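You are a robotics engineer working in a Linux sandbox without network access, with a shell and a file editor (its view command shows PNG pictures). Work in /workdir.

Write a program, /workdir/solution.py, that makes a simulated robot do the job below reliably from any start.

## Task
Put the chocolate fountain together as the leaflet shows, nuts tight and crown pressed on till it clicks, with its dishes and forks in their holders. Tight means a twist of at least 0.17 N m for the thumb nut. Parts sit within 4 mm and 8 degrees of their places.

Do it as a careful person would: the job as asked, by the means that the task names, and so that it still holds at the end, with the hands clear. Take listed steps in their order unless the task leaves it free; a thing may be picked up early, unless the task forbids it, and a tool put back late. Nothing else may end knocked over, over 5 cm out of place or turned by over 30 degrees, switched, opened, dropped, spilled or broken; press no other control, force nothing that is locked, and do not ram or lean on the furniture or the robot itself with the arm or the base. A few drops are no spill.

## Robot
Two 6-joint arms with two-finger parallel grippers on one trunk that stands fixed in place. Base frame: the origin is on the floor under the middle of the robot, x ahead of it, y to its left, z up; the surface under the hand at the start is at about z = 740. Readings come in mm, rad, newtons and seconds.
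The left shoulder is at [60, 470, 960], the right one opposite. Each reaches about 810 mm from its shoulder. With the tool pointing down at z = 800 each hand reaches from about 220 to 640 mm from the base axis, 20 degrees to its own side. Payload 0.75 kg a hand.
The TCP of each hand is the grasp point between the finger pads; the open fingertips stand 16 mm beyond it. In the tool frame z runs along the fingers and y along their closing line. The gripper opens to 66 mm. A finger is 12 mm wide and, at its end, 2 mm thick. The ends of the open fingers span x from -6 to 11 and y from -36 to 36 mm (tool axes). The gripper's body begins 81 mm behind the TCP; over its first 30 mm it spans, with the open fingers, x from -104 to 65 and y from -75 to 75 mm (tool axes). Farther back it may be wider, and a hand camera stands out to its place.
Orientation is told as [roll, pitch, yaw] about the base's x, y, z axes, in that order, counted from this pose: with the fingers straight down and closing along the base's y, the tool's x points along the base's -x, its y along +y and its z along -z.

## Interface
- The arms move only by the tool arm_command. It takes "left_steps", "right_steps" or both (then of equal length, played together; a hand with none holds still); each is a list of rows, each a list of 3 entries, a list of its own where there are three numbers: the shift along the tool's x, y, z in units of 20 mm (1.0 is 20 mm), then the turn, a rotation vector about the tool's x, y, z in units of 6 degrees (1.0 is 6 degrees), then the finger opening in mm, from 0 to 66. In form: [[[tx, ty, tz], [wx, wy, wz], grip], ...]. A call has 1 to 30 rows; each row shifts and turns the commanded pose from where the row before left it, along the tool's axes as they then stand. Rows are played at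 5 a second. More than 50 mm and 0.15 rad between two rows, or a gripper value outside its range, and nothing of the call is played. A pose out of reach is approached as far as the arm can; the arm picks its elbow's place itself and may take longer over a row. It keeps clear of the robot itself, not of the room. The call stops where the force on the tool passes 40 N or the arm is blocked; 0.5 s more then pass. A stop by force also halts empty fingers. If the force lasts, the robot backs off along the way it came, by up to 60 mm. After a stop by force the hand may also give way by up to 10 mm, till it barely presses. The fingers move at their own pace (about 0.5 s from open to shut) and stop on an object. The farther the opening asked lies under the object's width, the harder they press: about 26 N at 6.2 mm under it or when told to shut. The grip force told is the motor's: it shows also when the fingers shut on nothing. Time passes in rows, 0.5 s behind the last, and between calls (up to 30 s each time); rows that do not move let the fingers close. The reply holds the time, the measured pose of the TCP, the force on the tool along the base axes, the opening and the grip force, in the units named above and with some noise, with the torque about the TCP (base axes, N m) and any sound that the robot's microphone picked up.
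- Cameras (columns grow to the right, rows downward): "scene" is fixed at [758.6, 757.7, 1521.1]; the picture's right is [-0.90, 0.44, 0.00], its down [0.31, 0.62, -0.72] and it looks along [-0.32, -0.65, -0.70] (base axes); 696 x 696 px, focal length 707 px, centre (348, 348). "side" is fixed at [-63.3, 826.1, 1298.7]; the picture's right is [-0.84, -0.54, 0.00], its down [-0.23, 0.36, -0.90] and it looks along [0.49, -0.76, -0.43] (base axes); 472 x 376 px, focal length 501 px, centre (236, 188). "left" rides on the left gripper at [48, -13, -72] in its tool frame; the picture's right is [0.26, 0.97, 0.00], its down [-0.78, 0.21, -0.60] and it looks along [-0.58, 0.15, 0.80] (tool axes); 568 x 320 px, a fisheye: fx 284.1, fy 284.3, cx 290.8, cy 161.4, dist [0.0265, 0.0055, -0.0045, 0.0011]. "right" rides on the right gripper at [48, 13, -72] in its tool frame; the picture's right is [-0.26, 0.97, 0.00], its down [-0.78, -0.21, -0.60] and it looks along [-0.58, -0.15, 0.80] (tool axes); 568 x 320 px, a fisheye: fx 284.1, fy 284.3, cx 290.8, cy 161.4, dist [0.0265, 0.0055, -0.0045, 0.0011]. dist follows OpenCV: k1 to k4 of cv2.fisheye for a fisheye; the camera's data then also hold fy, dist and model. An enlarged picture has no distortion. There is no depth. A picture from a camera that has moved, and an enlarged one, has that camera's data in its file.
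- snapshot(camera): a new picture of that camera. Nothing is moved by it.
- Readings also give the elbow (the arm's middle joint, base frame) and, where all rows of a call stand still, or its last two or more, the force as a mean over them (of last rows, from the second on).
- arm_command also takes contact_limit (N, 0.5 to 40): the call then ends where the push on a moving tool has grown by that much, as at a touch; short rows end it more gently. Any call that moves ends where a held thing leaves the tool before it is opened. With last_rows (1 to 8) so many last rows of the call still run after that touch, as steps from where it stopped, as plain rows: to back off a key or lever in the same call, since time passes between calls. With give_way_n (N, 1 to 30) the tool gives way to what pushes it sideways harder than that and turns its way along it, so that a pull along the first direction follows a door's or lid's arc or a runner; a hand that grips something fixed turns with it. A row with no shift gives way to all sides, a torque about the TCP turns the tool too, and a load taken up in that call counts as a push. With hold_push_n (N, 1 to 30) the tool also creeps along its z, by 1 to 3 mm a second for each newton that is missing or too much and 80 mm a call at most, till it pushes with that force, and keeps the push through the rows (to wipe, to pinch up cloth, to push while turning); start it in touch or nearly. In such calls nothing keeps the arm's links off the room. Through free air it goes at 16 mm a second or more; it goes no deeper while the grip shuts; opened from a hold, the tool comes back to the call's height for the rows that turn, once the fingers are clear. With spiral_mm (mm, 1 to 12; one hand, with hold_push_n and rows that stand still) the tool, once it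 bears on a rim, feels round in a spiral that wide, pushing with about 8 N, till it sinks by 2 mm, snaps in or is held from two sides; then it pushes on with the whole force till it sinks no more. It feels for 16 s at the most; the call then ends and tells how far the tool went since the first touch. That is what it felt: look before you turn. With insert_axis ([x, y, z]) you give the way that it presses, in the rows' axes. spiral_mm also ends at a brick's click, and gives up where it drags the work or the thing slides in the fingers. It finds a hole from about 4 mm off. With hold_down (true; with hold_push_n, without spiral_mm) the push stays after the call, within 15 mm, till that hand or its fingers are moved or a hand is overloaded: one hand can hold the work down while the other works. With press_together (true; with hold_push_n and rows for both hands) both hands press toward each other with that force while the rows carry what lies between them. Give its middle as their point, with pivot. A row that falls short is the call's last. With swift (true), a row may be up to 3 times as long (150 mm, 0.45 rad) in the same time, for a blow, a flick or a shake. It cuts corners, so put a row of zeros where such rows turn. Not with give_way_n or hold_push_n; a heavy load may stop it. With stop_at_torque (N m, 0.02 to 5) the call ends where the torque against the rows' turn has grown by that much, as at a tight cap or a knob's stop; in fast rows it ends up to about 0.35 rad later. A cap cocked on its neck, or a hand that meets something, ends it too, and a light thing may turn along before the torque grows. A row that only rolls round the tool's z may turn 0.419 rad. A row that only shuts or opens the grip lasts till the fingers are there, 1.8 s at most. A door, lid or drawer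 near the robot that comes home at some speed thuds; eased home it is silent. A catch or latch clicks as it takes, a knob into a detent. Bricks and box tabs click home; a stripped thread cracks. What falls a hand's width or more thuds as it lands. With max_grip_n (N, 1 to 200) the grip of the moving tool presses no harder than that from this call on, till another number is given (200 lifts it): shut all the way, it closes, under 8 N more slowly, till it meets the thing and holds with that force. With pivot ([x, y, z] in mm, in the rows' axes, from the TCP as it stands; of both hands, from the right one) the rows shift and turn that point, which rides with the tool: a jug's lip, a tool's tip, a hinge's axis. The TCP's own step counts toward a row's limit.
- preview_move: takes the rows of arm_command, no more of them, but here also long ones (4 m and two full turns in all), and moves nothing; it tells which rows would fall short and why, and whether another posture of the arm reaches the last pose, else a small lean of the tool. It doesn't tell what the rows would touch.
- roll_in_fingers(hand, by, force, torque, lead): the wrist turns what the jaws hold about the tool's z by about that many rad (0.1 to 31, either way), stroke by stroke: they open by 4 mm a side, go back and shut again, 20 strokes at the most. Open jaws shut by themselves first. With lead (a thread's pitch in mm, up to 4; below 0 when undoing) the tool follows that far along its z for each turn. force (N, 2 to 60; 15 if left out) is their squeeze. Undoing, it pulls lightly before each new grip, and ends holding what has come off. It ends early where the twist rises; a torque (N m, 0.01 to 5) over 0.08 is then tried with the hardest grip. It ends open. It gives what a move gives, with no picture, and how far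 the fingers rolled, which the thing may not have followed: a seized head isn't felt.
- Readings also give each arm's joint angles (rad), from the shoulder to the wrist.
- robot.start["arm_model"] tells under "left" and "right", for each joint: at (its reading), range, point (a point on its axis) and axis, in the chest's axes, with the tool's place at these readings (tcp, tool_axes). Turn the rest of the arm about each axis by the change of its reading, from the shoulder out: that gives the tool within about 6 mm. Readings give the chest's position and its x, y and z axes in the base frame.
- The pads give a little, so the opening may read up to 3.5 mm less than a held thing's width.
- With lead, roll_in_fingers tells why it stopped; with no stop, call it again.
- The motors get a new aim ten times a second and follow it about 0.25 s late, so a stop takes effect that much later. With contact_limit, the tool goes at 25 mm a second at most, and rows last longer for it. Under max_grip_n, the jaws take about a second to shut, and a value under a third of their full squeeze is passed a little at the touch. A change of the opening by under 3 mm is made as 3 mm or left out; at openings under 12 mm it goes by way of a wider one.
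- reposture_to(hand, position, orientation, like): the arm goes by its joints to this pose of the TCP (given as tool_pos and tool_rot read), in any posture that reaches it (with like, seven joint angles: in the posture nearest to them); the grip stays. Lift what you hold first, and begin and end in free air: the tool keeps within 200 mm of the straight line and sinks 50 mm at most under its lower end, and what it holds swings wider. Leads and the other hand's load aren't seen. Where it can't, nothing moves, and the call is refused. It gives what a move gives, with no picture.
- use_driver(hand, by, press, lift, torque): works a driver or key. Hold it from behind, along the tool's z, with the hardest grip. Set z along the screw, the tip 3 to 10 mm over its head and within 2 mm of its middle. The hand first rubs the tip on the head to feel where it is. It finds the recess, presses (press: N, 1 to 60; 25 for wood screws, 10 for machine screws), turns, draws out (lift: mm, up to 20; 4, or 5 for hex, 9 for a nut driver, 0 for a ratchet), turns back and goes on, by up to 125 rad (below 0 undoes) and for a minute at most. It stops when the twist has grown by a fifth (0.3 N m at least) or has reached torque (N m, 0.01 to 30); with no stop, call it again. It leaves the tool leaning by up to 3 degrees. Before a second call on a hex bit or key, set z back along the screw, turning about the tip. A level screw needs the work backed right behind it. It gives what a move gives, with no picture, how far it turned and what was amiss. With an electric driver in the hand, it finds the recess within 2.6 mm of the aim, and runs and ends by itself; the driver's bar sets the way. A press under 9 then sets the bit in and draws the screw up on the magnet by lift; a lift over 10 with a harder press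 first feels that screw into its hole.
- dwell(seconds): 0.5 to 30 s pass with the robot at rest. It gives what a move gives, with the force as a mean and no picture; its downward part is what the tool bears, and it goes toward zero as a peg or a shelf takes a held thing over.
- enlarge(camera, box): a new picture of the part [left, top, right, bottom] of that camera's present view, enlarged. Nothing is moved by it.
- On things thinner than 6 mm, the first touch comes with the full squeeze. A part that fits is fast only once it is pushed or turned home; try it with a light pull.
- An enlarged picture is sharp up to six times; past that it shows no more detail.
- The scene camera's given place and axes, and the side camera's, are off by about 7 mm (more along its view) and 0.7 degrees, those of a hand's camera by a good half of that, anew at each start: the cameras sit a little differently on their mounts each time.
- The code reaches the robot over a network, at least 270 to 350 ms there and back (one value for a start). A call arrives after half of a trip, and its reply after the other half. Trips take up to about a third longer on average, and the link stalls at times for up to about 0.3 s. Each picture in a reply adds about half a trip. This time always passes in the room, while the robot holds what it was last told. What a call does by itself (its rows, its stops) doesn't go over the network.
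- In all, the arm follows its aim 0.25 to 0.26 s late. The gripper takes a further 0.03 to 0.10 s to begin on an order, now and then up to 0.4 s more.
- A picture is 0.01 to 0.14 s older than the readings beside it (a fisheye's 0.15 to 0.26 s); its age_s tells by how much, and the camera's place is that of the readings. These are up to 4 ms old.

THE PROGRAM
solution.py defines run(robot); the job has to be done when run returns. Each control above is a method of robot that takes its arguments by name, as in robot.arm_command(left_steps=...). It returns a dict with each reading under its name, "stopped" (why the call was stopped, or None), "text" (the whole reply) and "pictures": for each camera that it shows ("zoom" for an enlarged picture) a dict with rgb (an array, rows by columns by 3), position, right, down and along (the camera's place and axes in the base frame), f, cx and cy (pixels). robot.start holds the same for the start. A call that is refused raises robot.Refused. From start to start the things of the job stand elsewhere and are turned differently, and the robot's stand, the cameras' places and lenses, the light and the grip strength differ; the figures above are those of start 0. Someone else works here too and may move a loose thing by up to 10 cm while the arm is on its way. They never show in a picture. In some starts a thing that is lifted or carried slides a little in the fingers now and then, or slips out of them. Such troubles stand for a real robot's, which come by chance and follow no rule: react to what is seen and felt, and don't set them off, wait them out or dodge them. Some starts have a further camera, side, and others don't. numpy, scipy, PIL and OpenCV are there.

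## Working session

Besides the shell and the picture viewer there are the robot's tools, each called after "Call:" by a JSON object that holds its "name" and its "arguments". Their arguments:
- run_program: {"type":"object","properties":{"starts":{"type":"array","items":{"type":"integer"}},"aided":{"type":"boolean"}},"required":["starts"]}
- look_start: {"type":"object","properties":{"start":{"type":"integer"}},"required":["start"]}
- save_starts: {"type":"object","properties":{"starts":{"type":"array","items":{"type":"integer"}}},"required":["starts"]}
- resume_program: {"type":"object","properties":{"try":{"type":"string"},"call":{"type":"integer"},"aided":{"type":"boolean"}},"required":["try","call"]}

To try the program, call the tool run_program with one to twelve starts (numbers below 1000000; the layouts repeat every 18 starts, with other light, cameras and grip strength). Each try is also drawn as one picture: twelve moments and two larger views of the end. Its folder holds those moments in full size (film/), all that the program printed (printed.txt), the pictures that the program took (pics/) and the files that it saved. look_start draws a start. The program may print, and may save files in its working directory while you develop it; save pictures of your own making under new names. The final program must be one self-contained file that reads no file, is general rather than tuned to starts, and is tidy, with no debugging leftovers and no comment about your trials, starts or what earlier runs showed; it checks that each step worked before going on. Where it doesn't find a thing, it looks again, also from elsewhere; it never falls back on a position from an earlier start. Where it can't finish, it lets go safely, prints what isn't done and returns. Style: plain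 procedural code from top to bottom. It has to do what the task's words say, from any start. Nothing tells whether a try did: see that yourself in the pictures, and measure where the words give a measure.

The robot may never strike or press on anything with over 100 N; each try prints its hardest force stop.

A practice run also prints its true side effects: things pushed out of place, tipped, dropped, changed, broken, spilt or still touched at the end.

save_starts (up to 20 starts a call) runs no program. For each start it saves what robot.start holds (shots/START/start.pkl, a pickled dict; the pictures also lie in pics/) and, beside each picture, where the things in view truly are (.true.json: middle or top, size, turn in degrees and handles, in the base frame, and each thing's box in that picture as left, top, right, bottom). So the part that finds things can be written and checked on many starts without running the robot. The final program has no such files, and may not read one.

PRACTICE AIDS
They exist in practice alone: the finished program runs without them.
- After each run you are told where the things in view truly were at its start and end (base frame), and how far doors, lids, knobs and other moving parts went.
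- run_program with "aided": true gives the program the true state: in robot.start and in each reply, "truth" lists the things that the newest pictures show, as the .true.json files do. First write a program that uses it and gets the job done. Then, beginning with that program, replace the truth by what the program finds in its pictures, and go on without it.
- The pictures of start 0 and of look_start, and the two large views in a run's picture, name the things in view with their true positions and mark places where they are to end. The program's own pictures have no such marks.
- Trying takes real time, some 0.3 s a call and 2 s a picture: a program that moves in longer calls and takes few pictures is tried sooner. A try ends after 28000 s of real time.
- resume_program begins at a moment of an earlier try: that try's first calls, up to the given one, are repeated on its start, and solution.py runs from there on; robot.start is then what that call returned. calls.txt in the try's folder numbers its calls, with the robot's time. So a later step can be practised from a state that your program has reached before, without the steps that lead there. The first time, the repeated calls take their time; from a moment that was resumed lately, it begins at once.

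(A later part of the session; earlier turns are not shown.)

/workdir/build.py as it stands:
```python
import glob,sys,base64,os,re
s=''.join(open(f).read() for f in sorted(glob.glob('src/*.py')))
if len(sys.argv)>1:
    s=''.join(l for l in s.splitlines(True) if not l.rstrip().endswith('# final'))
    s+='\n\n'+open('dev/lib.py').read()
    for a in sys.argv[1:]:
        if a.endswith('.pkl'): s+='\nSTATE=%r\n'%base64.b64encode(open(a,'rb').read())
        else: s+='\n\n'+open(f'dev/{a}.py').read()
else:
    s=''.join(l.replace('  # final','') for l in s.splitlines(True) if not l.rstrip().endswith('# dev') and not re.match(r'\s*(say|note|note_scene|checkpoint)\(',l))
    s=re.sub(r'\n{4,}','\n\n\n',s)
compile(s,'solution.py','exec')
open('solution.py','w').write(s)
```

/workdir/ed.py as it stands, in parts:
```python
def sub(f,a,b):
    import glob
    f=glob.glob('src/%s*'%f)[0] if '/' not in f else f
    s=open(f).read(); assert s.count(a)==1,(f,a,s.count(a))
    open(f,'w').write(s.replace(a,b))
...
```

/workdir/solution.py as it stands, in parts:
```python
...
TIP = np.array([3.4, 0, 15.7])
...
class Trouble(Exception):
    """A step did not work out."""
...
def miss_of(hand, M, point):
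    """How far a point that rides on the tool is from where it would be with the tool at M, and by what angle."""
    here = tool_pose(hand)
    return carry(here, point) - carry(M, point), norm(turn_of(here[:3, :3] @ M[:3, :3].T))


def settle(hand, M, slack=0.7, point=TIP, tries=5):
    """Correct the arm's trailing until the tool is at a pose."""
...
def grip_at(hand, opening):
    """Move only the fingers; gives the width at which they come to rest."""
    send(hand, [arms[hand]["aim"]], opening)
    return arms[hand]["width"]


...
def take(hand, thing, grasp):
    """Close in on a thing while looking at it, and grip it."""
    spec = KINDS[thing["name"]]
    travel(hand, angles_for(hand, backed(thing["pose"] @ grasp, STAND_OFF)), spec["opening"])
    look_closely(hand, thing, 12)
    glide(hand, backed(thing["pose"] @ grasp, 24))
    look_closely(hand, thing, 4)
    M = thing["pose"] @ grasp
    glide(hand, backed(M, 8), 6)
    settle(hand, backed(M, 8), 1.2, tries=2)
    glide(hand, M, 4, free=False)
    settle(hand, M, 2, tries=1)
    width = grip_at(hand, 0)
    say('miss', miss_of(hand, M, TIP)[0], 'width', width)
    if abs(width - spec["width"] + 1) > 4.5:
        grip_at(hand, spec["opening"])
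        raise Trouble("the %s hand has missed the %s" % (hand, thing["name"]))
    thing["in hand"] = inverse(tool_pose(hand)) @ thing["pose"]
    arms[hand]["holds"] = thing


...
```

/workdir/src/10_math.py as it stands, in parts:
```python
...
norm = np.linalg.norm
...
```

```bash
cd /workdir && cat src/60_seeing.py src/65_finding.py
```

```text
# ---------------------------------------------------------------- looking

cameras = {}
BODY_SHAPES = {hand: make_shape((-15, 0, -125), 130, hulls=[hull(p) for p in body_pieces(hand)]) for hand in HANDS}
LINK_SHAPE = make_shape((0, 0, 150), 200, cones=lathe([(0, -40), (42, -40), (42, 330), (0, 330)]))


def arm_screens(hand, q, own=False):
    """The parts of an arm that may be in the way of a camera; for its own camera only the fingers."""
    tool, wide = true_pose(hand, q), np.array([1.04, 1.01, 1.0])
    pieces = [hull(np.vstack([p * wide + d for d in np.vstack([np.eye(3), -np.eye(3)]) * (0.5 if own else 2)]))
              for p in finger_pieces(arms[hand]["width"])]
    screens = [(make_shape((0, 0, -35), 100, hulls=pieces), tool)]
    if not own:
        points = carry(stand_of(hand), links(hand, q)[0][1:4])
        screens += [(LINK_SHAPE, frame(a, turn(swing(EZ, b - a)))) for a, b in zip(points, points[1:])]
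        screens.append((BODY_SHAPES[hand], tool))
    return screens


def thing_screens(*skip):
    return [(SHAPES[t["name"]], t["pose"]) for t in things if not any(t is s for s in skip)]


def lens_of(name):
    """A camera's whole view as it stands now, without a new picture."""
    pose = tool_pose(name) @ mount_of(name) if name in HANDS else cameras[name]["pose"]
    return dict(cameras[name], pose=pose, name=name, screens=[s for hand in HANDS for s in arm_screens(hand, arms[hand]["q"], hand == name)])


def pixels_of(name, points):
    """Where some points lie in a camera's whole picture, and whether it holds any of them."""
    lens = lens_of(name)
    uv = project(lens, points[unit(points - lens["pose"][:3, 3]) @ lens["pose"][:3, 2] > 0.55])
    return uv, in_picture(lens, uv).any()


def look(name, points=None):
    """A new picture of a camera, enlarged to hold some points if they are in its view."""
    lens = lens_of(name)
    uv, shown = (None, False) if points is None else pixels_of(name, points)
    if shown:
        size = np.array(lens["rgb"].shape[1::-1])
        box = np.round(np.append(np.clip(uv.min(0) - 6, 0, size), np.clip(uv.max(0) + 6, 0, size))).astype(int)
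        picture = link["robot"].enlarge(camera=name, box=box.tolist())["pictures"]["zoom"]
    else:
        picture = link["robot"].snapshot(camera=name)["pictures"][name]
    return dict(make_view(picture), pose=lens["pose"], name=name, screens=lens["screens"])


def around(p, r):
    return np.asarray(p, float) + r * np.vstack([np.eye(3), -np.eye(3), unit(np.array(np.meshgrid(*[(-1, 1)] * 3)).reshape(3, -1).T)])


def extent(thing, margin, pose=None):
    P = carry(thing["pose"] if pose is None else pose, thing_points(thing))
    return np.vstack([P + d for d in around((0, 0, 0), margin)[:6]])


def fixed_parts(skip=None):
    return [(SHAPES[t["name"]], t["pose"]) for t in things if t.get("landmark") and t is not skip]


def landmarks_extent(margin):
    return np.vstack([extent(t, margin) for t in things if t.get("landmark")])


def loose_screens():
    return [(SHAPES[t["name"]], t["pose"]) for t in things if not t.get("landmark")]


def find_camera(view, doubt):
    """Correct a view's pose from the fountain's fixed parts in it; doubt (mm) is how far off they may appear."""
    eye, axes, parts = view["pose"][:3, 3], view["pose"][:3, :3], fixed_parts()
    far = norm(eye - SHAPES["base"]["middle"])
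    starts = [np.eye(4)]
    if doubt > 4:
        step = max(doubt / 12, 2) / far
        moves = move_grid(*[(as_turn(axes[:, k]), doubt / far, step) for k in (0, 1)], (as_turn(axes[:, 2]), doubt / 400, 1.5 * RAD),
                          (as_shift(unit(SHAPES["base"]["middle"] - eye)), 0.7 * doubt, far / 28))
        scores = vote(view, *parts[0], moves, eye, step * far, loose_screens())
        starts = [nudged(np.eye(4), move, eye) for move in best_moves(moves, scores, 3, 8, far)]
    reaches = [r for r in (8, 6, 4, 3, 2, 1.2, 0.8) if r <= max(doubt, 2)]
    fits = [fit(parts, start, [view], [doubt] * 3 + [doubt / 300] * 3, reaches=reaches, screens=loose_screens(), prior=np.eye(4)) for start in starts]
    best = max(fits, key=lambda f: f["found"])
    if best["found"] < 0.4 or best["count"] < 40:
        return None
    view["pose"] = inverse(best["pose"]) @ view["pose"]
    view["screens"] = [(shape, inverse(best["pose"]) @ pose) for shape, pose in view["screens"]]
    return best


def calibrate_mount(hand, views):
    """Find where a hand's camera sits from the outlines of the open fingers before several backgrounds."""
    arm, shape = arms[hand], fingers_shape(arms[hand]["width"])
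    views = [dict(view, pose=arm["mount"], screens=[]) for view in views]
    fine, tried = move_grid(*[(as_shift(e), 3, 1.5) for e in np.eye(3)]), []
    for coarse in move_grid(*[(as_shift(e), 12, 6) for e in np.eye(3)]):
        scores = sum(vote(view, shape, frame(coarse[:3]), fine, TIP, 1.5) for view in views)
        tried.append((scores.max(), coarse[:3] + fine[scores.argmax(), :3]))
    fits = [fit([(shape, np.eye(4))], frame(shift), views, [5] * 3 + [0.6 * RAD] * 3, about=arm["mount"][:3, 3],
                reaches=(2, 1.5, 1, 0.6, 0.4, 0.3), prior=np.eye(4)) for _, shift in sorted(tried, key=lambda t: -t[0])[:10]]
    best = max(fits, key=lambda f: f["found"])
    say("MOUNT", hand, np.array([f["found"] for f in fits]), ptxt(best["pose"]))
    if best["found"] > 0.65:
        arm["mount"] = inverse(best["pose"]) @ arm["mount"]
    return best["found"] > 0.65


def red_spot(view):
    """The middle of the motor housing, taken as the largest red patch."""
    rgb = cv2.GaussianBlur(view["rgb"], (0, 0), 1.5).astype(float)
    red = (rgb[..., 0] > 1.7 * rgb[..., 1:].max(2)) & (rgb[..., 0] > 45)
    count, _, stats, middles = cv2.connectedComponentsWithStats(red.astype(np.uint8))
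    if count < 2:
        return None
    k = 1 + stats[1:, 4].argmax()
    p = at_height(view, middles[k], 52)
    return p if stats[k, 4] > 8000 * px_per_mm(view, p) ** 2 else None


def move_origin(M):
    """Make the pose M the origin of the frame that everything is told in."""
    for hand, arm in arms.items():
        arm["stand"] = inverse(M) @ stand_of(hand)
        arm["errors"][:6] = 0
    for item in [room, *cameras.values()] + [t for t in things if t["name"] != "base" and not t.get("done")]:
        item["pose"] = inverse(M) @ item["pose"]


def search_base(view, p):
    """The likeliest pose of the fountain's base near a point."""
    moves, tried = move_grid((as_shift(EX), 32, 4), (as_shift(EY), 32, 4), (as_turn(EZ), 3 * RAD, 1.5 * RAD)), []
    for yaw in np.arange(-42, 43, 7) * RAD:
        pose = upright(p * [1, 1, 0], yaw)
        scores = vote(view, SHAPES["base"], pose, moves, p, 4, [(SHAPES[t["name"]], pose @ t["pose"]) for t in things if t.get("done")])
        tried.append((scores.max(), nudged(pose, moves[scores.argmax()], p)))
    return max(tried, key=lambda t: t[0])[1]


def find_base(name):
    """Put the origin under the fountain's base, as a fixed camera shows it; tells whether that worked."""
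    things.clear()
    p = red_spot(look(name))
    if p is None:
        return False
    move_origin(search_base(look(name, around(p, 230)), p))
    room["pose"] = np.eye(4)
    things.extend({"name": part, "pose": frame(at), "landmark": True} for part, at in (("base", (0, 0, 0)), ("rack", RACK)))
    things.extend({"name": "fork" if hole in RACK_HOLES else "auger", "pose": frame(RACK + (*hole, 0))} for hole in RACK_HOLES + [AUGER_HOLE])
    return calibrate_fixed(name)


def tints(view):
    """Redness, blueness and lightness of each pixel, on a log scale."""
    red, green, blue = np.moveaxis(np.log(cv2.GaussianBlur(view["rgb"], (0, 0), 1.0) + np.float32(4)), 2, 0)
    return np.dstack([red - green, blue - green, green])


def note_mat(view):
    """Keep the mat's colour as a camera shows it round the base."""
    P = move_grid((EX, 170, 10), (EY, 260, 10))
    uv = project(view, P[~hidden_in(view, P, view["screens"] + fixed_parts())])
    cameras[view["name"]].setdefault("mat", np.median(pixels(tints(view), uv[in_picture(view, uv)]), axis=0))


def calibrate_fixed(name):
    view = look(name, landmarks_extent(25))
    if find_camera(view, 35):
        cameras[name].update(pose=view["pose"], known=True)
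        note_mat(view)
    return "known" in cameras[name]


def gaze(hand, at, heading, tilt, far, roll=0.0):
    """The joint angles that put a point into the free upper part of the hand camera's picture."""
    R = tool_axes(heading, tilt) @ turn(EZ * roll)
    mount = arms[hand]["mount"]
    return angles_for(hand, frame(at - R @ (mount[:3, 3] + far * unit(mount[:3, 2] - 0.33 * mount[:3, 1])), R))


def calibrate_arm(hand, farther):
    """Learn an arm's errors from looks at its fingers and at the fountain's fixed parts."""
    side, fingers, sights, doubt = SIDE[hand], [], [], 40
    for heading, tilt, far, roll in ((-25, 20, 400, 0), (-75, 10, 360, 0), (-40, 35, 380, 70), (-60, 32, 370, -50)):
        gazes = [gaze(hand, np.array([0, 30.0 * side, 30]), side * heading * RAD, (tilt + more) * RAD, far + farther, side * roll * RAD)
                 for more in range(0, 25, 3)]
        travel(hand, max(gazes, key=lambda q: min(within_range(q), 0.2)), 66)
        fingers.append(look(hand, carry(tool_pose(hand), around((3, 0, 0), 50))))
        sights.append((arms[hand]["q"], look(hand, landmarks_extent(15))))
    for q, view in sights if calibrate_mount(hand, fingers) else ():
        view.update(pose=true_pose(hand, q) @ mount_of(hand), screens=arm_screens(hand, q, True))
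        best = find_camera(view, doubt)
        if best:
            learn_errors(hand, q, view["pose"], SHAPES["base"]["middle"], 0.5 * best["cov"])
            note_mat(view)
            doubt = 15
    if doubt > 15:
        raise Trouble("the %s hand's camera does not find the base" % hand)


def hand_over(p, least, aside=0):
    """Bring the nearer hand's camera over a point, some distance away at least and, if asked, turned aside; gives that hand."""
    hand = "left" if carry(inverse(stand_of("left")), p)[1] > 0 else "right"
    out, blocks = p - carry(stand_of(hand), SHOULDER[hand]), obstacles(hand, other_arm=False)
    for far, swung, more in itertools.product(range(least, 520, 50), (aside, -aside, 0), (0, 15)):
        q = gaze(hand, p, np.arctan2(out[1], out[0]) + swung * RAD, (np.clip(norm(out[:2]) / 7 - 60, -15, 30) + more + aside / 4) * RAD, far)
        if within_range(q) > -0.05 and clearance(hand, q, hand_points(hand, 66), blocks) > 25:
            travel(hand, q, 66)
            return hand
    raise Trouble("no hand can look at a place")


def views_of(points, hands=()):
    """Pictures of some points from the fixed cameras and from some hands."""
    return [look(name, points) for name in cameras if (cameras[name].get("known") or name in hands) and pixels_of(name, points)[1]]


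def follow_base():
    """Keep the origin under the fountain's base, which may have been pushed."""
    base, fits = named("base")[0], []
    views = views_of(extent(base, 30))
    for attempt in range(3):
        near = np.zeros(3) if attempt < 2 else red_spot(look(views[0]["name"]))
        start = np.eye(4) if attempt == 0 or near is None else search_base(views[0], near)
        for _ in range(2):
            screens = [(SHAPES[t["name"]], start @ t["pose"] if t.get("done") else t["pose"]) for t in things if t is not base]
            fits.append(fit([(SHAPES["base"], np.eye(4))], start, views, [3, 3, 0.01, 1e-4, 1e-4, 2 * RAD],
                            reaches=(6, 4, 3, 2, 1.2, 0.8), screens=screens))
            start = fits[-1]["pose"]
        best = max(fits, key=lambda f: f["found"])
        say("BASE", ["%.2f" % f["found"] for f in fits], best["count"], ptxt(best["pose"]))
        if best["found"] > (0.65, 0.5, 0.4)[attempt]:
            return move_origin(best["pose"])
    raise Trouble("the fountain's base is not to be seen")


def parkings_of(hand, fixed):
    """An arm's resting postures, first those in which it hides least of the work from the fixed cameras."""
    reach = carry(stand_of(hand), (500, 0, 740 + MAT_THICKNESS))
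    middle, table = move_grid((EX, 150, 50), (EY, 200, 50), (EZ, 100, 100)) + 100 * EZ, move_grid((EX, 200, 50), (EY, 450, 50))
    hiding = [sum(weight * (1 + (name == "scene")) * hidden_in(cameras[name], reach + P, arm_screens(hand, q)).mean()
                  for name in fixed for P, weight in ((middle, 1), (table, 0.5))) for q in PARKINGS[hand]]
    return PARKINGS[hand][np.argsort(hiding + 0.1 * np.arange(len(hiding)))]


def get_bearings(robot):
    """Find the fountain's base, and from it the true poses of the cameras and the hands."""
    link["robot"] = robot
    to_mat = frame((0, 0, -740 - MAT_THICKNESS))
    for hand in HANDS:
        arms[hand] = {"stand": to_mat, "errors": np.zeros(len(ERROR_SPREAD)), "cov": np.diag(ERROR_SPREAD ** 2), "grip": 66.0, "holds": None,
                      "sag": np.array([0, -0.026, -0.012, 0, 0, 0]), "rub": np.array([0.003, 0.021, 0.011, 0.003, 0.003, 0.003])}
    read(robot.start)
    for name, picture in robot.start["pictures"].items():
        cameras[name] = make_view(picture)
        cameras[name]["pose"] = to_mat @ cameras[name]["pose"]
        if name in HANDS:
            arms[name]["mount"] = inverse(tool_pose(name)) @ cameras[name]["pose"]
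    fixed = [name for name in cameras if name not in HANDS]
    for postures in itertools.product(*[parkings_of(hand, fixed) for hand in HANDS]):
        for hand, q in zip(HANDS, postures):
            arms[hand]["parked"] = q
            reposture(hand, q)
        if any(find_base(name) for name in fixed):
            break
    else:
        raise Trouble("the fountain's base is not to be seen")
    for name in fixed:
        if "known" not in cameras[name]:
            calibrate_fixed(name)
    for hand in HANDS:
        if not any(attempt(calibrate_arm, hand, farther) for farther in (0, 40, 20)):
            raise Trouble("the %s arm cannot be calibrated" % hand)
        if hand == "left":
            arms["right"]["stand"] = stand_of("left")
    park("right")


# ---------------------------------------------------------------- finding the loose things

LOOSE = {"bowl": 1, "tower": 1, "large tier": 1, "medium tier": 1, "small tier": 1, "dish": 2, "crown": 1, "nut": 2}


def named(name):
    return [t for t in things if t["name"] == name]


def empty_holes(name, mover=None):
    """The upright poses of an auger or a fork in those holes that hold no other one."""
    rack = named("rack")[0]["pose"]
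    holes = [carry(rack, (*p, 0)) for p in (RACK_HOLES if name == "fork" else [AUGER_HOLE])] + [(*p, TRAY_TOP) for p in SOCKETS if name == "fork"]
    return [frame(p) for p in holes[::-1] if all(norm(t["pose"][:3, 3] - p) > 15 for t in named(name) if t is not mover)]


def across(far):
    return [(as_shift(EX), far), (as_shift(EY), far)]


def seek(views, thing, pose, axes, spread, grain=2.0, about=None, tries=3, shape=None):
    """Search some views for a thing near a pose, along some moves given with their extents, and fit it."""
    shape, screens = shape or SHAPES[thing["name"]], thing_screens(thing)
    about = carry(pose, shape["middle"]) if about is None else about
    small = [(move, far if move[:3].any() else min(far, 9 * RAD)) for move, far in axes]
    fine = move_grid(*[(move, far, grain / (1 if move[:3].any() else shape["size"])) for move, far in small])
    coarse = move_grid(*[(move, far - near, 16 * RAD) for (move, far), (_, near) in zip(axes, small)])
    scores = np.concatenate([sum(vote(view, shape, nudged(pose, c, about), fine, about, grain, screens) for view in views) for c in coarse])
    moves = best_moves((coarse[:, None] + fine).reshape(-1, 6), scores, tries, 1.9 * grain, shape["size"])
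    finest = max([0.5] + [1.2 / px_per_mm(view, about) for view in views])
    fits = [fit([(shape, np.eye(4))], start, views, spread, about=carry(start @ inverse(pose), about), screens=screens, prior=start,
                reaches=np.geomspace(1.5 * grain, finest, 5)) for start in [nudged(pose, move, about) for move in moves] or [pose]]
    return max(fits, key=lambda f: f["found"])


def standing_spread(name):
    return [4, 4, 1.5, 0.6 * RAD, 0.6 * RAD, 4 * RAD if name in TWOFOLD else 1e-4]


def best_yaw(view, thing, pose):
    """Turn a thing so that its holes, flange or flight meet the picture's edges."""
    shape = SHAPES[thing["name"]]
    marks = dict(shape, rings=shape["rings"][-2:], sides=shape["sides"][:0])
    moves = move_grid((as_shift(EX), 1, 1), (as_shift(EY), 1, 1))
    turns = [turned(pose, pose[:3, 2] * yaw) for yaw in np.arange(90) * (2 if thing["name"] in TWOFOLD else 4) * RAD]
    return max(turns, key=lambda M: vote(view, marks, M, moves, M[:3, 3], 1.5, thing_screens(thing), 90).max())


def is_free(name, p):
    """Whether a thing could stand at a point, on the mat or the table beside it."""
    blocks = np.vstack([bulk_of(t) for t in things])
    blocks[:, 5] = -1e4
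    return -250 < p[0] < 174 and abs(p[1]) < 495 and distances(np.array([[p[0], p[1], 3]]), blocks).min() > SHAPES[name]["bulk"][0, 4] - 6


def upright_fits(view, name, centre, radius):
    """Fits of an upright thing at its likeliest places within a radius of a point."""
    shape, screens, places = dict(SHAPES[name], lines=[]), thing_screens(), []
    tile = np.clip(0.08 * norm(view["pose"][:3, 3] - centre), 16, 48) // 4 * 4
    moves = move_grid(*[(*axis, 4) for axis in across(tile)])
    for offset in move_grid((EX, radius - tile, 2 * tile), (EY, radius - tile, 2 * tile)):
        pose = frame((centre + offset) * [1, 1, 0])
        if -245 - tile < pose[0, 3] < 170 + tile and in_picture(view, project(view, carry(pose, shape["middle"])), -20):
            scores = vote(view, shape, pose, moves, pose[:3, 3], 4, screens, 120)
            places += [(scores[k], pose[:3, 3] + moves[k, :3]) for k in scores.argsort()[-4:]]
    kept, thing = [], {"name": name}
    for _, p in sorted(places, key=lambda place: -place[0]):
        if len(kept) < 3 + LOOSE[name] and all(norm(p - other) > 14 for other in kept) and is_free(name, p):
            kept.append(p)
    fits = [seek([view], thing, frame(p), across(6), standing_spread(name), tries=2, shape=shape) for p in kept]
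    if name in TWOFOLD:
        fits = [seek([view], thing, best_yaw(view, thing, f["pose"]), across(2), standing_spread(name), tries=1)
                for f in sorted(fits, key=lambda f: -f["found"])[:2]]
    return fits


def grey_patches(view, skip=None):
    """Masks of the dark grey patches that are about as large as a nut and no part of a known thing."""
    red, blue, light = np.moveaxis(tints(view) - cameras[view["name"]]["mat"], 2, 0)
    grey = ((red > 0.12) & (blue > -0.13) & (light < -0.15) | (light < -1.15)).astype(np.uint8)
    rows, cols = np.nonzero(grey[::3, ::3])
    behind = at_height(view, 3 * np.column_stack([cols, rows]) + 1, -MAT_THICKNESS)
    own = np.zeros_like(grey[::3, ::3])
    own[rows, cols] = (behind[:, 0] > -256) & ~hidden_in(view, behind, view["screens"] + thing_screens(skip))
    grey *= np.kron(own, np.ones((3, 3), np.uint8))[:len(grey), :len(grey[0])]
    size = 2 * int(2.5 * px_per_mm(view, at_height(view, np.array(grey.shape[::-1]) / 2, 0))) + 1
    grey = cv2.morphologyEx(grey, cv2.MORPH_OPEN, cv2.getStructuringElement(cv2.MORPH_ELLIPSE, (size, size)))
    count, labels, stats, middles = cv2.connectedComponentsWithStats(grey)
    return [labels == k for k in range(1, count) if 150 < stats[k, 4] / px_per_mm(view, at_height(view, middles[k], 0)) ** 2 < 1300]


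def overlap(view, patch, points):
    """How well the outline round some points covers a patch, from 0 to 1."""
    inside = cv2.fillConvexPoly(np.zeros(patch.shape, np.uint8), cv2.convexHull(np.round(project(view, points)).astype(np.int32)), 1) > 0
    return np.sum(inside & patch) / np.sum(inside | patch)


def nut_fit(view, nut, patch):
    """The best fit of a nut to a patch: flat, leaning on the mat's edge, or standing on its rim."""
    uv = np.mean(np.nonzero(patch), axis=1)[::-1]
    x, middle = at_height(view, uv, 3)[0], SHAPES["nut"]["middle"]
    floors = [z for z, possible in ((0, x > MAT_EDGE - 8), (-MAT_THICKNESS, x < MAT_EDGE)) if possible]
    ways = [(np.eye(3), z + 7, 1) for z in floors]
    ways += [(turn(EZ * yaw) @ turn(EY * 90 * RAD), z + 12.2, 10) for z in floors for yaw in np.arange(0, 180, 22.5) * RAD]
    ways += [(turn(-EY * lean * RAD), 1, 10) for lean in (25, 40, 55) if abs(x - MAT_EDGE + 9) < 12]
    fits = [seek([view], nut, frame(at_height(view, uv, z) - R @ middle, R), across(2),
                 [4, 4, 2] + [doubt * RAD] * 3, tries=1) for R, z, doubt in ways]
    for f in fits:
        f["found"] = np.sqrt(f["found"] * overlap(view, patch, carry(f["pose"], thing_points(nut))))
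    return max(fits, key=lambda f: f["found"] + 0.04 * (lean_of(f["pose"]) < 10 * RAD))


def missing():
    return [name for name, count in dict(LOOSE, auger=1, fork=4).items() if len(named(name)) < count]


def spot(view, centre, radius, least=0.66):
    """Add to the things those missing ones that a view shows clearly near a point."""
    for name in [name for name in missing() if name in LOOSE]:
        if name == "nut":
            fits = [nut_fit(view, {"name": name}, patch) for patch in grey_patches(view)]
        else:
            fits = upright_fits(view, name, centre, radius)
        for best in sorted(fits, key=lambda f: -f["found"]):
            thing = {"name": name, "pose": best["pose"]}
            shown = in_picture(view, project(view, extent(thing, 0))).mean() > 0.7 and best["count"] > 14
            if name in missing() and best["found"] > least and shown and is_free(name, carry(best["pose"], SHAPES[name]["middle"])):
                things.append(thing)


def fixed_vantages():
    """Views of the mat's parts from the fixed cameras, with their middles and radii."""
    corners = np.array([(a, b, 0) for a in (-1, 1) for b in (-1, 1)])
    for name in cameras:
        for x, y, radius in ((-40, 320, 215), (-40, -320, 215), (-150, 0, 170)) if cameras[name].get("known") else ():
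            centre = np.array([x, y, 0.0])
            yield look(name, np.vstack([centre + radius * corners + EZ * z for z in (0, 60)])), centre, radius


def hand_vantages():
    for x, y in ((-160, 70), (-150, 330), (40, 350)):
        for hand in HANDS:
            centre = np.array([x, y * SIDE[hand], 0.0])
            yield look(hand_over(centre, 370), around(centre, 170)), centre, 220


def spot_from(vantages, least=0.66):
    """Look for upright things from one vantage after another, as long as any is missing; gives those that were used."""
    used = []
    while set(missing()) & set(LOOSE) and (vantage := next(vantages, None)):
        spot(*vantage, least)
        used.append(vantage)
    return used
```

```bash
cd /workdir && cat src/67_fallen.py; head -40 src/10_math.py; cat ed.py
```

```text
# ---------------------------------------------------------------- finding a thing that has fallen

CELL, TILE = 5, 65
searched = []


def spread_axes(step, most):
    """Evenly spread directions that lean up to most from the vertical."""
    z = np.arange(1, np.cos(most), -step ** 2 / (2 * np.pi))
    a = 2.39996 * np.arange(len(z))
    return np.column_stack([np.sqrt(1 - z * z) * np.cos(a), np.sqrt(1 - z * z) * np.sin(a), z])


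def edge_volume(view, grid):
    """For eight directions, how distinct an edge (0 to 100) a view shows at each point of a grid; middling where it is hidden."""
    maps, shrink = edge_maps(view, 0.8 * CELL * px_per_mm(view, grid.mean((0, 1, 2))))
    uv, coarse = project(view, grid), grid[::2, ::2, ::2] + CELL * np.array([0.5, 0.5, 1.5])
    hidden = hidden_in(view, coarse.reshape(-1, 3), view["screens"] + thing_screens()).reshape(coarse.shape[:3])
    shown = in_picture(view, uv) & ~hidden[np.ix_(*[np.arange(n) // 2 for n in grid.shape[:3]])]
    col, row = np.moveaxis((uv * shown[..., None] / shrink).astype(int), -1, 0)
    return np.where(shown, 100 * maps[:, row, col], 25).astype(np.int16) * (grid[..., 2] > -MAT_THICKNESS - CELL)


def sweep(views, shape, centre):
    """For each way that a shape may lean its likeliest pose over a tile of the table, the best first."""
    pad, size = int(shape["size"] / CELL) + 1, np.array([2 * TILE, 2 * TILE, 190]) // CELL + 1
    corner = np.array([centre[0] - TILE, centre[1] - TILE, -10])
    grid = corner + CELL * (np.moveaxis(np.indices(size + 2 * pad), 0, -1) - pad)
    volumes, rated = [edge_volume(view, grid) for view in views], []
    for axis in spread_axes(1.7 * CELL / shape["size"], 150 * RAD):
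        R = turn(swing(EZ, axis))
        pose, score = frame((*centre[:2], 50) - R @ shape["middle"], R), np.zeros(size)
        for view, volume in zip(views, volumes):
            P, _, normal, _ = seen_edges(dict(view, screens=[]), shape, pose, spacing=8 * px_per_mm(view, centre))
            cells = np.round((P - shape["middle"]) @ R.T / CELL).astype(int) + pad
            total = np.zeros(size, np.int16)
            for k, (x, y, z) in list(zip(direction_of(normal), cells))[:300]:
                total += volume[k, x:x + size[0], y:y + size[1], z:z + size[2]]
            score += total / (len(P) + 5)
        middle = corner + CELL * np.array(np.unravel_index(score.argmax(), size))
        rated.append((score.max(), frame(middle - R @ shape["middle"], R)))
    return [pose for _, pose in sorted(rated, key=lambda r: -r[0])]


def is_resting(thing, pose):
    """Whether a thing at a pose would touch what is known, without being inside it."""
    P = carry(pose, thing_points(thing))
    return -14 < gap(P, np.vstack([bulk_of(t) for t in [room] + things if t is not thing])) < 9


def free_fit(views, thing, pose, far, shape=None):
    """Fit a thing that may lie in any way, within some distance of a pose."""
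    size = SHAPES[thing["name"]]["size"]
    moves = [(as_shift(e), far) for e in np.eye(3)] + [(as_turn(pose[:3, k]), min(far / size, 9 * RAD)) for k in (0, 1)]
    return seek(views, thing, pose, moves, [3, 3, 3] + [4 / size] * 3, far / 2, tries=2, shape=shape)


def merit(best):
    return best["found"] * best["count"] / (best["count"] + 50)


def fallen_fits(views, name, centre):
    """Fits of a thing that lies or leans somewhere over a tile, the most convincing first."""
    thing, shape, starts = {"name": name}, SHAPES[name], []
    rough = dict(shape, lines=shape["lines"][::5] if name == "auger" else [])
    ends = [(0, 0, 0), 2 * shape["middle"]]
    for pose in sweep(views, rough, centre):
        if len(starts) < 14 and all(norm(carry(pose, ends) - carry(other, ends), axis=1).max() > 14 for other in starts):
            starts.append(pose)
    fits = sorted([free_fit(views, thing, pose, 4, None if name == "auger" else rough) for pose in starts], key=merit)[:-5:-1]
    if len(shape["lines"]):
        fits = [free_fit(views, thing, best_yaw(views[-1], thing, f["pose"]), 2) for f in fits]
    return sorted([f for f in fits if is_resting(thing, f["pose"])], key=merit)[::-1]


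def find_on_tile(name, tile):
    """Add a lost thing to the things if it lies on a tile, as a second look from another side must bear out."""
    shape = SHAPES[name]
    park_both()
    points = around(tile + 40 * EZ, 1.3 * TILE + shape["size"])
    views = views_of(points) + [look(hand_over(tile + 20 * EZ, 330), points)]
    fits = fallen_fits(views, name, tile)
    say("TILE", name, tile, ["%.2f n%d" % (f["found"], f["count"]) for f in fits], [v["id"] for v in views])
    if fits and merit(fits[0]) > 0.3:
        middle = carry(fits[0]["pose"], shape["middle"])
        views.append(look(hand_over(middle, int(170 + shape["size"]), 50), around(middle, shape["size"] + 25)))
        for best in fallen_fits(views, name, middle)[:2]:
            thing = {"name": name, "pose": best["pose"]}
            close = free_fit(views[-1:], thing, best["pose"], 2)
            note("fallen", thing, views[-1], best); note("fallen close", thing, views[-1], close)
            if best["found"] > 0.45 and merit(close) > 0.38:
                return things.append(thing)


def find_fallen(name):
    """Search the table tile by tile, outward from where a lost thing was last; each search takes up the next tiles."""
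    tiles = [last_seen[name] * [1, 1, 0] + offset for offset in sorted(move_grid((EX, 240, 120), (EY, 240, 120)), key=norm)]
    tiles = [p for p in tiles if -290 < p[0] < 290 and abs(p[1]) < 560 and not any(norm(p - other) < 1 for other in searched)]
    for tile in tiles[:7]:
        if name in missing():
            searched.append(tile)
            attempt(find_on_tile, name, tile)


def find_in_places(name, goal):
    """Look for a lost thing at its goal and, if it is slender, in the holes that take it, as far as it was near them."""
    for pose in [goal] + (empty_holes(name) if name in SLENDER else []):
        if name in missing() and name in last_seen and norm((last_seen[name] - pose[:3, 3])[:2]) < 90:
            thing, hands = {"name": name, "pose": pose}, [hand_over(carry(pose, SHAPES[name]["middle"]), 250)]
            if find_lean(thing, hands) if name in SLENDER else measure(thing, pose, hands):
                things.append(thing)


def survey(name, goal):
    """Look about until all things are known, above all those of a name that is wanted at a goal."""
    find_in_places(name, goal)
    if missing():
        park_both()
    seen = spot_from(fixed_vantages())
    if name in missing() and name in last_seen:
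        find_fallen(name)
    seen += spot_from(hand_vantages())
    spot_from(iter(seen), 0.55)
"""Put the chocolate fountain together: bowl, tower, nuts, auger, tiers, crown, dishes and forks.

All poses are 4 x 4 matrices in mm, told in the frame of the fountain's base with z = 0 on the mat. Things are found by
fitting their shapes to the edges in the pictures. The cameras and the soft arms are calibrated on the base at each start.
"""
import itertools

import numpy as np
import cv2
from scipy.spatial import ConvexHull
from scipy.spatial.transform import Rotation


# ---------------------------------------------------------------- frames

EX, EY, EZ = np.eye(3)
DOWN = np.diag([-1.0, 1.0, -1.0])
RAD = np.pi / 180
norm = np.linalg.norm


def unit(v):
    return v / np.maximum(norm(v, axis=-1, keepdims=True), 1e-12)


def turn(w):
    return cv2.Rodrigues(np.array(w, float))[0]


def turn_of(R):
    return Rotation.from_matrix(R).as_rotvec()


def frame(p=(0, 0, 0), R=None):
    M = np.eye(4)
    M[:3, 3] = p
    if R is not None:
        M[:3, :3] = R
    return M

def sub(f,a,b):
    import glob
    f=glob.glob('src/%s*'%f)[0] if '/' not in f else f
    s=open(f).read(); assert s.count(a)==1,(f,a,s.count(a))
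    open(f,'w').write(s.replace(a,b))
def func(f,name,new):
    import glob,re
    f=glob.glob('src/%s*'%f)[0] if '/' not in f else f
    s=open(f).read(); a=s.index('def %s('%name); m=re.search(r'\n\n\n(?=\S)',s[a:]); b=a+m.start()+1 if m else len(s)
    open(f,'w').write(s[:a]+new.strip('\n')+'\n'+s[b:] if new.strip() else s[:a]+s[b+2:])
```

```bash
cd /workdir && cp -r src src_ctx12 && python3 - <<'E'
from ed import *
sub('80_','''    settle(hand, M, 2, tries=1)
    width = grip_at(hand, 0)
''','''    settle(hand, M, 2, tries=1)
    settle(hand, M, 4, tries=2)
    if norm(miss_of(hand, M, TIP)[0]) > 9:
        raise Trouble("the %s hand does not get to the %s" % (hand, thing["name"]))
    width = grip_at(hand, 0)
''')
E
python3 build.py && wc -l solution.py && python3 -m pyflakes solution.py 2>&1 | head; grep -nE "say\(|note\(|checkpoint|# dev|open\(|pickle|ptxt|force\(" solution.py; grep -n "#" solution.py | grep -v "# ----" | head -30; awk 'length>150' solution.py | wc -l; sed -n 40,90p src/10_math.py
```

```text
2297 solution.py
python3.13: No module named pyflakes
0


def inverse(M):
    return frame(-M[:3, :3].T @ M[:3, 3], M[:3, :3].T)


def carry(M, P):
    return np.asarray(P, float) @ M[:3, :3].T + M[:3, 3]


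def shifted(M, d):
    return frame(M[:3, 3] + d, M[:3, :3])


def turned(M, w, about=None):
    """M turned by the rotation vector w about a point, its own origin by default."""
    c = M[:3, 3] if about is None else np.asarray(about, float)
    R = turn(w)
    return frame(c + R @ (M[:3, 3] - c), R @ M[:3, :3])


def upright(p, yaw=0.0):
    return frame(p, turn(EZ * yaw))


def yaw_of(M):
    return np.arctan2(M[1, 0], M[0, 0])


def lean_of(M):
    return np.arccos(np.clip(M[2, 2], -1, 1))


def swing(a, b):
    """The smallest rotation vector that takes direction a to direction b."""
    c = np.cross(a, b)
    return unit(c) * np.arctan2(norm(c), np.dot(a, b))


def blend(A, B, t):
    w = turn_of(B[:3, :3] @ A[:3, :3].T)
    return frame(A[:3, 3] + t * (B[:3, 3] - A[:3, 3]), turn(t * w) @ A[:3, :3])


def tool_axes(heading, tilt):
    """Fingers tilted up from straight down toward a heading, closing along a level line."""
    return turn(EZ * heading) @ turn(-EY * tilt) @ DOWN
```

```bash
cd /workdir && cat src/20_shapes.py | cut -c1-170
```

```text
# ---------------------------------------------------------------- shapes (mm, z up from the foot)

def make_shape(middle, size, rings=(), sides=(), lines=(), cones=(), hulls=(), bulk=()):
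    """A shape within size of its middle: edges to look for (rings, outlines of cones, lines), surfaces that hide things
    (cones, convex hulls) and the room it takes up (blocks)."""
    return {"middle": np.array(middle, float), "size": size, "rings": np.array(rings, float).reshape(-1, 4),
            "sides": np.array(sides, float).reshape(-1, 6), "lines": np.array(lines, float).reshape(-1, 2, 3),
            "cones": np.array(cones, float).reshape(-1, 6), "hulls": list(hulls), "bulk": np.array(bulk, float).reshape(-1, 9)}


def block(r, z0, z1, x=0, y=0, half=(0, 0), hollow=-1e4):
    """An upright block: all within r of a rectangle, but for a hollow round its middle. The last number is its yaw."""
    return (x, y, *half, r, hollow, z0, z1, 0)


def lathe(profile, x=0, y=0):
    return [(x, y, *a, *b) for a, b in zip(profile, profile[1:])]


def rings_at(points, x=0, y=0):
    return [(x, y, r, z) for r, z in points]


def outline(corners, z):
    return [((*corners[i - 1], z), (*corners[i], z)) for i in range(len(corners))]


def hull(points):
    return np.unique(np.round(ConvexHull(np.array(points, float)).equations, 6), axis=0)


def prism(corners, z0, z1):
    return hull([(*p, z) for p in corners for z in (z0, z1)])


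def oblong(x0, x1, y0, y1):
    return [(x0, y0), (x1, y0), (x1, y1), (x0, y1)]


def turned_part(profile, rings, sides, bulk):
    r, h = np.max(profile, axis=0)
    return make_shape((0, 0, h / 2), np.hypot(r, h / 2), rings_at([profile[i] for i in rings]),
                      [lathe(profile)[i] for i in sides], cones=lathe(profile), bulk=bulk)


STUDS = [(0, 56), (0, -56)]
RINGS = [(0, 152), (0, -152)]
SOCKETS = [(64, 124), (-64, 124), (64, -124), (-64, -124)]
RACK = np.array([145, 0, 0])
RACK_HOLES = [(0, 0), (0, 60), (0, 120), (0, 180)]
AUGER_HOLE = (0, -60)
TRAY_TOP, SOCKET_TOP, MOTOR_TOP, STUD_TOP, FLANGE_TOP = 12, 52, 70, 92, 78
MAT_THICKNESS, MAT_EDGE = 12, -214
TWOFOLD = ("bowl", "tower")
SLENDER = {"auger": 3 * RAD, "fork": 8 * RAD}


def base_shape():
    tray = [(sx * 58.2 + 29.3 * np.cos(a), sy * 160.5 + 29.3 * np.sin(a))
            for k, (sx, sy) in enumerate(((1, 1), (-1, 1), (-1, -1), (1, -1)))
            for a in (k + np.linspace(0, 1, 5)) * np.pi / 2]
    rings, sides = rings_at([(79.9, TRAY_TOP), (74.35, 68.45), (8.9, 74.9)]), []
    cones = lathe([(79.9, TRAY_TOP), (79.9, 52), (74.35, 68.45), (72, MOTOR_TOP), (8.9, MOTOR_TOP), (8.9, 74.9), (0, 74.9)])
    for x, y in STUDS:
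        sides += lathe([(2.95, MOTOR_TOP + 2), (2.95, STUD_TOP - 2)], x, y)
        cones += lathe([(2.9, MOTOR_TOP), (2.9, STUD_TOP)], x, y)
    for x, y in RINGS:
        wall = [(26.6, TRAY_TOP), (27.7, 19.8), (28.9, 19.2), (29.4, TRAY_TOP)]
        rings += rings_at(wall, x, y)
        cones += lathe(wall, x, y)
    for x, y in SOCKETS:
        post = [(10.75, TRAY_TOP), (10.75, SOCKET_TOP), (6, SOCKET_TOP), (0, SOCKET_TOP)]
        rings += rings_at(post[:3], x, y)
        sides += lathe(post, x, y)[:1]
        cones += lathe(post, x, y)
    bulk = [block(30, 0, TRAY_TOP, half=(58, 160)), block(80, 0, MOTOR_TOP)] + [block(11, 0, SOCKET_TOP, *p) for p in SOCKETS]
    bulk += [block(29.5, 0, 20, *p) for p in RINGS] + [block(3, 0, STUD_TOP, *p) for p in STUDS]
    return make_shape((0, 0, 30), 205, rings, sides, outline(tray, 11.3), cones, [prism(np.array(tray) * 0.995, 0, 11)], bulk)


def rack_shape():
    bar, stand = oblong(-14.05, 14.05, -25.1, 205.1), oblong(-20.05, 20.05, -80.05, -39.95)
    return make_shape((0, 60, 35), 155, [(x, y, 4.85, 35) for x, y in RACK_HOLES] + [(*AUGER_HOLE, 10.5, 40)],
                      lines=outline(bar, 35) + outline(stand, 40), hulls=[prism(bar, 0, 35), prism(stand, 0, 40)],
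                      bulk=[block(0, 0, 35, 0, 90, (14, 115)), block(0, 0, 40, *AUGER_HOLE, (20, 20))])


def bowl_shape():
    shape = turned_part([(0, 3), (9.55, 3), (80, 3), (92.35, 22), (92.35, 36), (95, 36), (95, 22), (83, 0)], [1, 2, 4, 5], [],
                        [block(95, 0, 36, hollow=91), block(92, 0, 14, hollow=82), block(83, 0, 3)])
    shape["rings"] = np.vstack([shape["rings"], [(x, y, 3.55, 3) for x, y in STUDS]])
    return shape


def tower_shape():
    shape = turned_part([(22, 5), (22, 64.9), (19, 64.9), (19, 100.9), (16, 100.9), (16, 136.9), (13.45, 136.9),
                         (13.45, 170), (11, 170)], [1, 3, 5, 7, 8], [0, 2, 4, 6],
                        [block(22, 0, 5, half=(0, 48)), block(22, 0, 65), block(19, 0, 101), block(16, 0, 137), block(13.5, 0, 170)])
    flange = [(-12, 70), (12, 70), (26, 20), (26, -20), (12, -70), (-12, -70), (-26, -20), (-26, 20)]
    shape["rings"] = np.vstack([shape["rings"], [(x, y, 3.5, 5) for x, y in STUDS]])
    return dict(shape, size=112, lines=np.array(outline(flange, 5), float), hulls=[prism(flange, 0, 5)])


def auger_shape():
    shape = turned_part([(4.5, 0), (4.5, 158), (6.45, 159.5), (6.45, 185.3), (6.2, 185.9), (0, 185.9)], [2, 4], [0, 2],
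                        [block(9, 0, 157), block(6.5, 0, 186)])
    a = -np.arange(126) * np.pi / 6
    flights = [np.column_stack([9.05 * np.sin(a), -9.05 * np.cos(a), top + a / (2 * np.pi) * 14.6]) for top in (157.1, 155.8)]
    return dict(shape, lines=np.array([pair for flight in flights for pair in zip(flight, flight[1:])]))


def tier_shape(skirt, bore):
    return turned_part([(skirt - 0.1, 0), (skirt - 4.05, 9), ((skirt + bore) / 2, 17), (bore + 3.05, 22), (bore + 3.05, 34),
                        (bore, 34)], [0, 3, 4, 5] + [1] * (skirt > 60), [3],
                       [block(skirt, 0, 9), block((skirt + bore) / 2, 0, 17), block(bore + 3, 0, 34)])


def slab(z, x0, x1, y0, y1):
    return [(x, y, z) for x, y in oblong(x0, x1, y0, y1)]


def finger_pieces(opening):
    """Corners of the convex pieces of both fingers, in the tool's frame."""
    root = slab(-36, -22.5, 17.7, 5.5, 26)
    pieces = (slab(TIP[2], -1.2, 8, 0, 2) + root, root + slab(-47, -27, 26, 5.5, 30) + slab(-57, -27, 26, 5.5, 31) + slab(-81, -20, 17, 5.5, 31))
    return [(np.array(p) + EY * opening / 2) * [1, side, 1] for side in (-1, 1) for p in pieces]


def body_pieces(hand):
    """Corners of the gripper's rail, counterweight, camera and neck."""
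    y = -13 if hand == "left" else 13
    return [np.array(p, float) for p in (
        slab(-81, -24, 22, -75, 75) + slab(-111, -24, 22, -75, 75) + slab(-111, -36, 36, -20, 20),
        [(x, side * 24, z) for x, z in ((-103, -95), (-62, -113), (-117, -123), (-74, -143)) for side in (-1, 1)],
        slab(-70, 44, 54, y - 8, y + 8) + slab(-82, 40, 66, y - 13, y + 13) + slab(-94, 48, 62, y - 10, y + 10),
        slab(-111, -45, 22, -27, 27) + slab(-215, -45, 22, -27, 27))]


def fingers_shape(opening):
    outlines = [((-1.16, -0.1, 15.7), (-20.1, 5.1, -30)), ((8.04, -0.1, 15.7), (-1.16, -0.1, 15.7)), ((8.04, 2, 15.7), (16.46, 23.06, -30))]
    return make_shape(TIP, 130, lines=[(np.array(line) + EY * opening / 2) * [1, side, 1] for side in (-1, 1) for line in outlines])


TIP = np.array([3.4, 0, 15.7])
SHAPES = {
    "room": make_shape((0, 0, 0), 0, bulk=[block(0, -100, 0, -20, 0, (194, 489)), block(0, -100, -MAT_THICKNESS, 150, 0, (405, 1500)),
                                           block(0, -20, 330, 330, -320, (112, 220)), block(0, -100, 900, 0, -795, (900, 150))]),
    "base": base_shape(),
    "rack": rack_shape(),
    "bowl": bowl_shape(),
    "tower": tower_shape(),
    "nut": turned_part([(3.25, 0), (12.2, 0), (12.2, 14), (3.25, 14)], [0, 1, 2, 3], [1], [block(12.3, 0, 14)]),
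    "auger": auger_shape(),
    "large tier": tier_shape(64, 19.5),
    "medium tier": tier_shape(52, 16.5),
    "small tier": tier_shape(40, 14),
    "crown": turned_part([(17.5, 0), (17.5, 35), (21.45, 40), (21.45, 46), (0, 46)], [0, 2, 3], [0, 2], [block(21.5, 0, 46)]),
    "dish": turned_part([(25.4, 1.35), (25.5, 36), (22.85, 36), (0, 36)], [0, 1, 2], [0], [block(25.5, 0, 36)]),
    "fork": turned_part([(1.75, 24), (1.75, 99.6), (3.8, 99.6), (5.95, 104), (5.95, 156.7), (5, 157.8), (0, 157.8)], [2, 5], [0, 2, 3],
                        [block(2.5, 0, 100), block(6, 100, 158)]),
}
```

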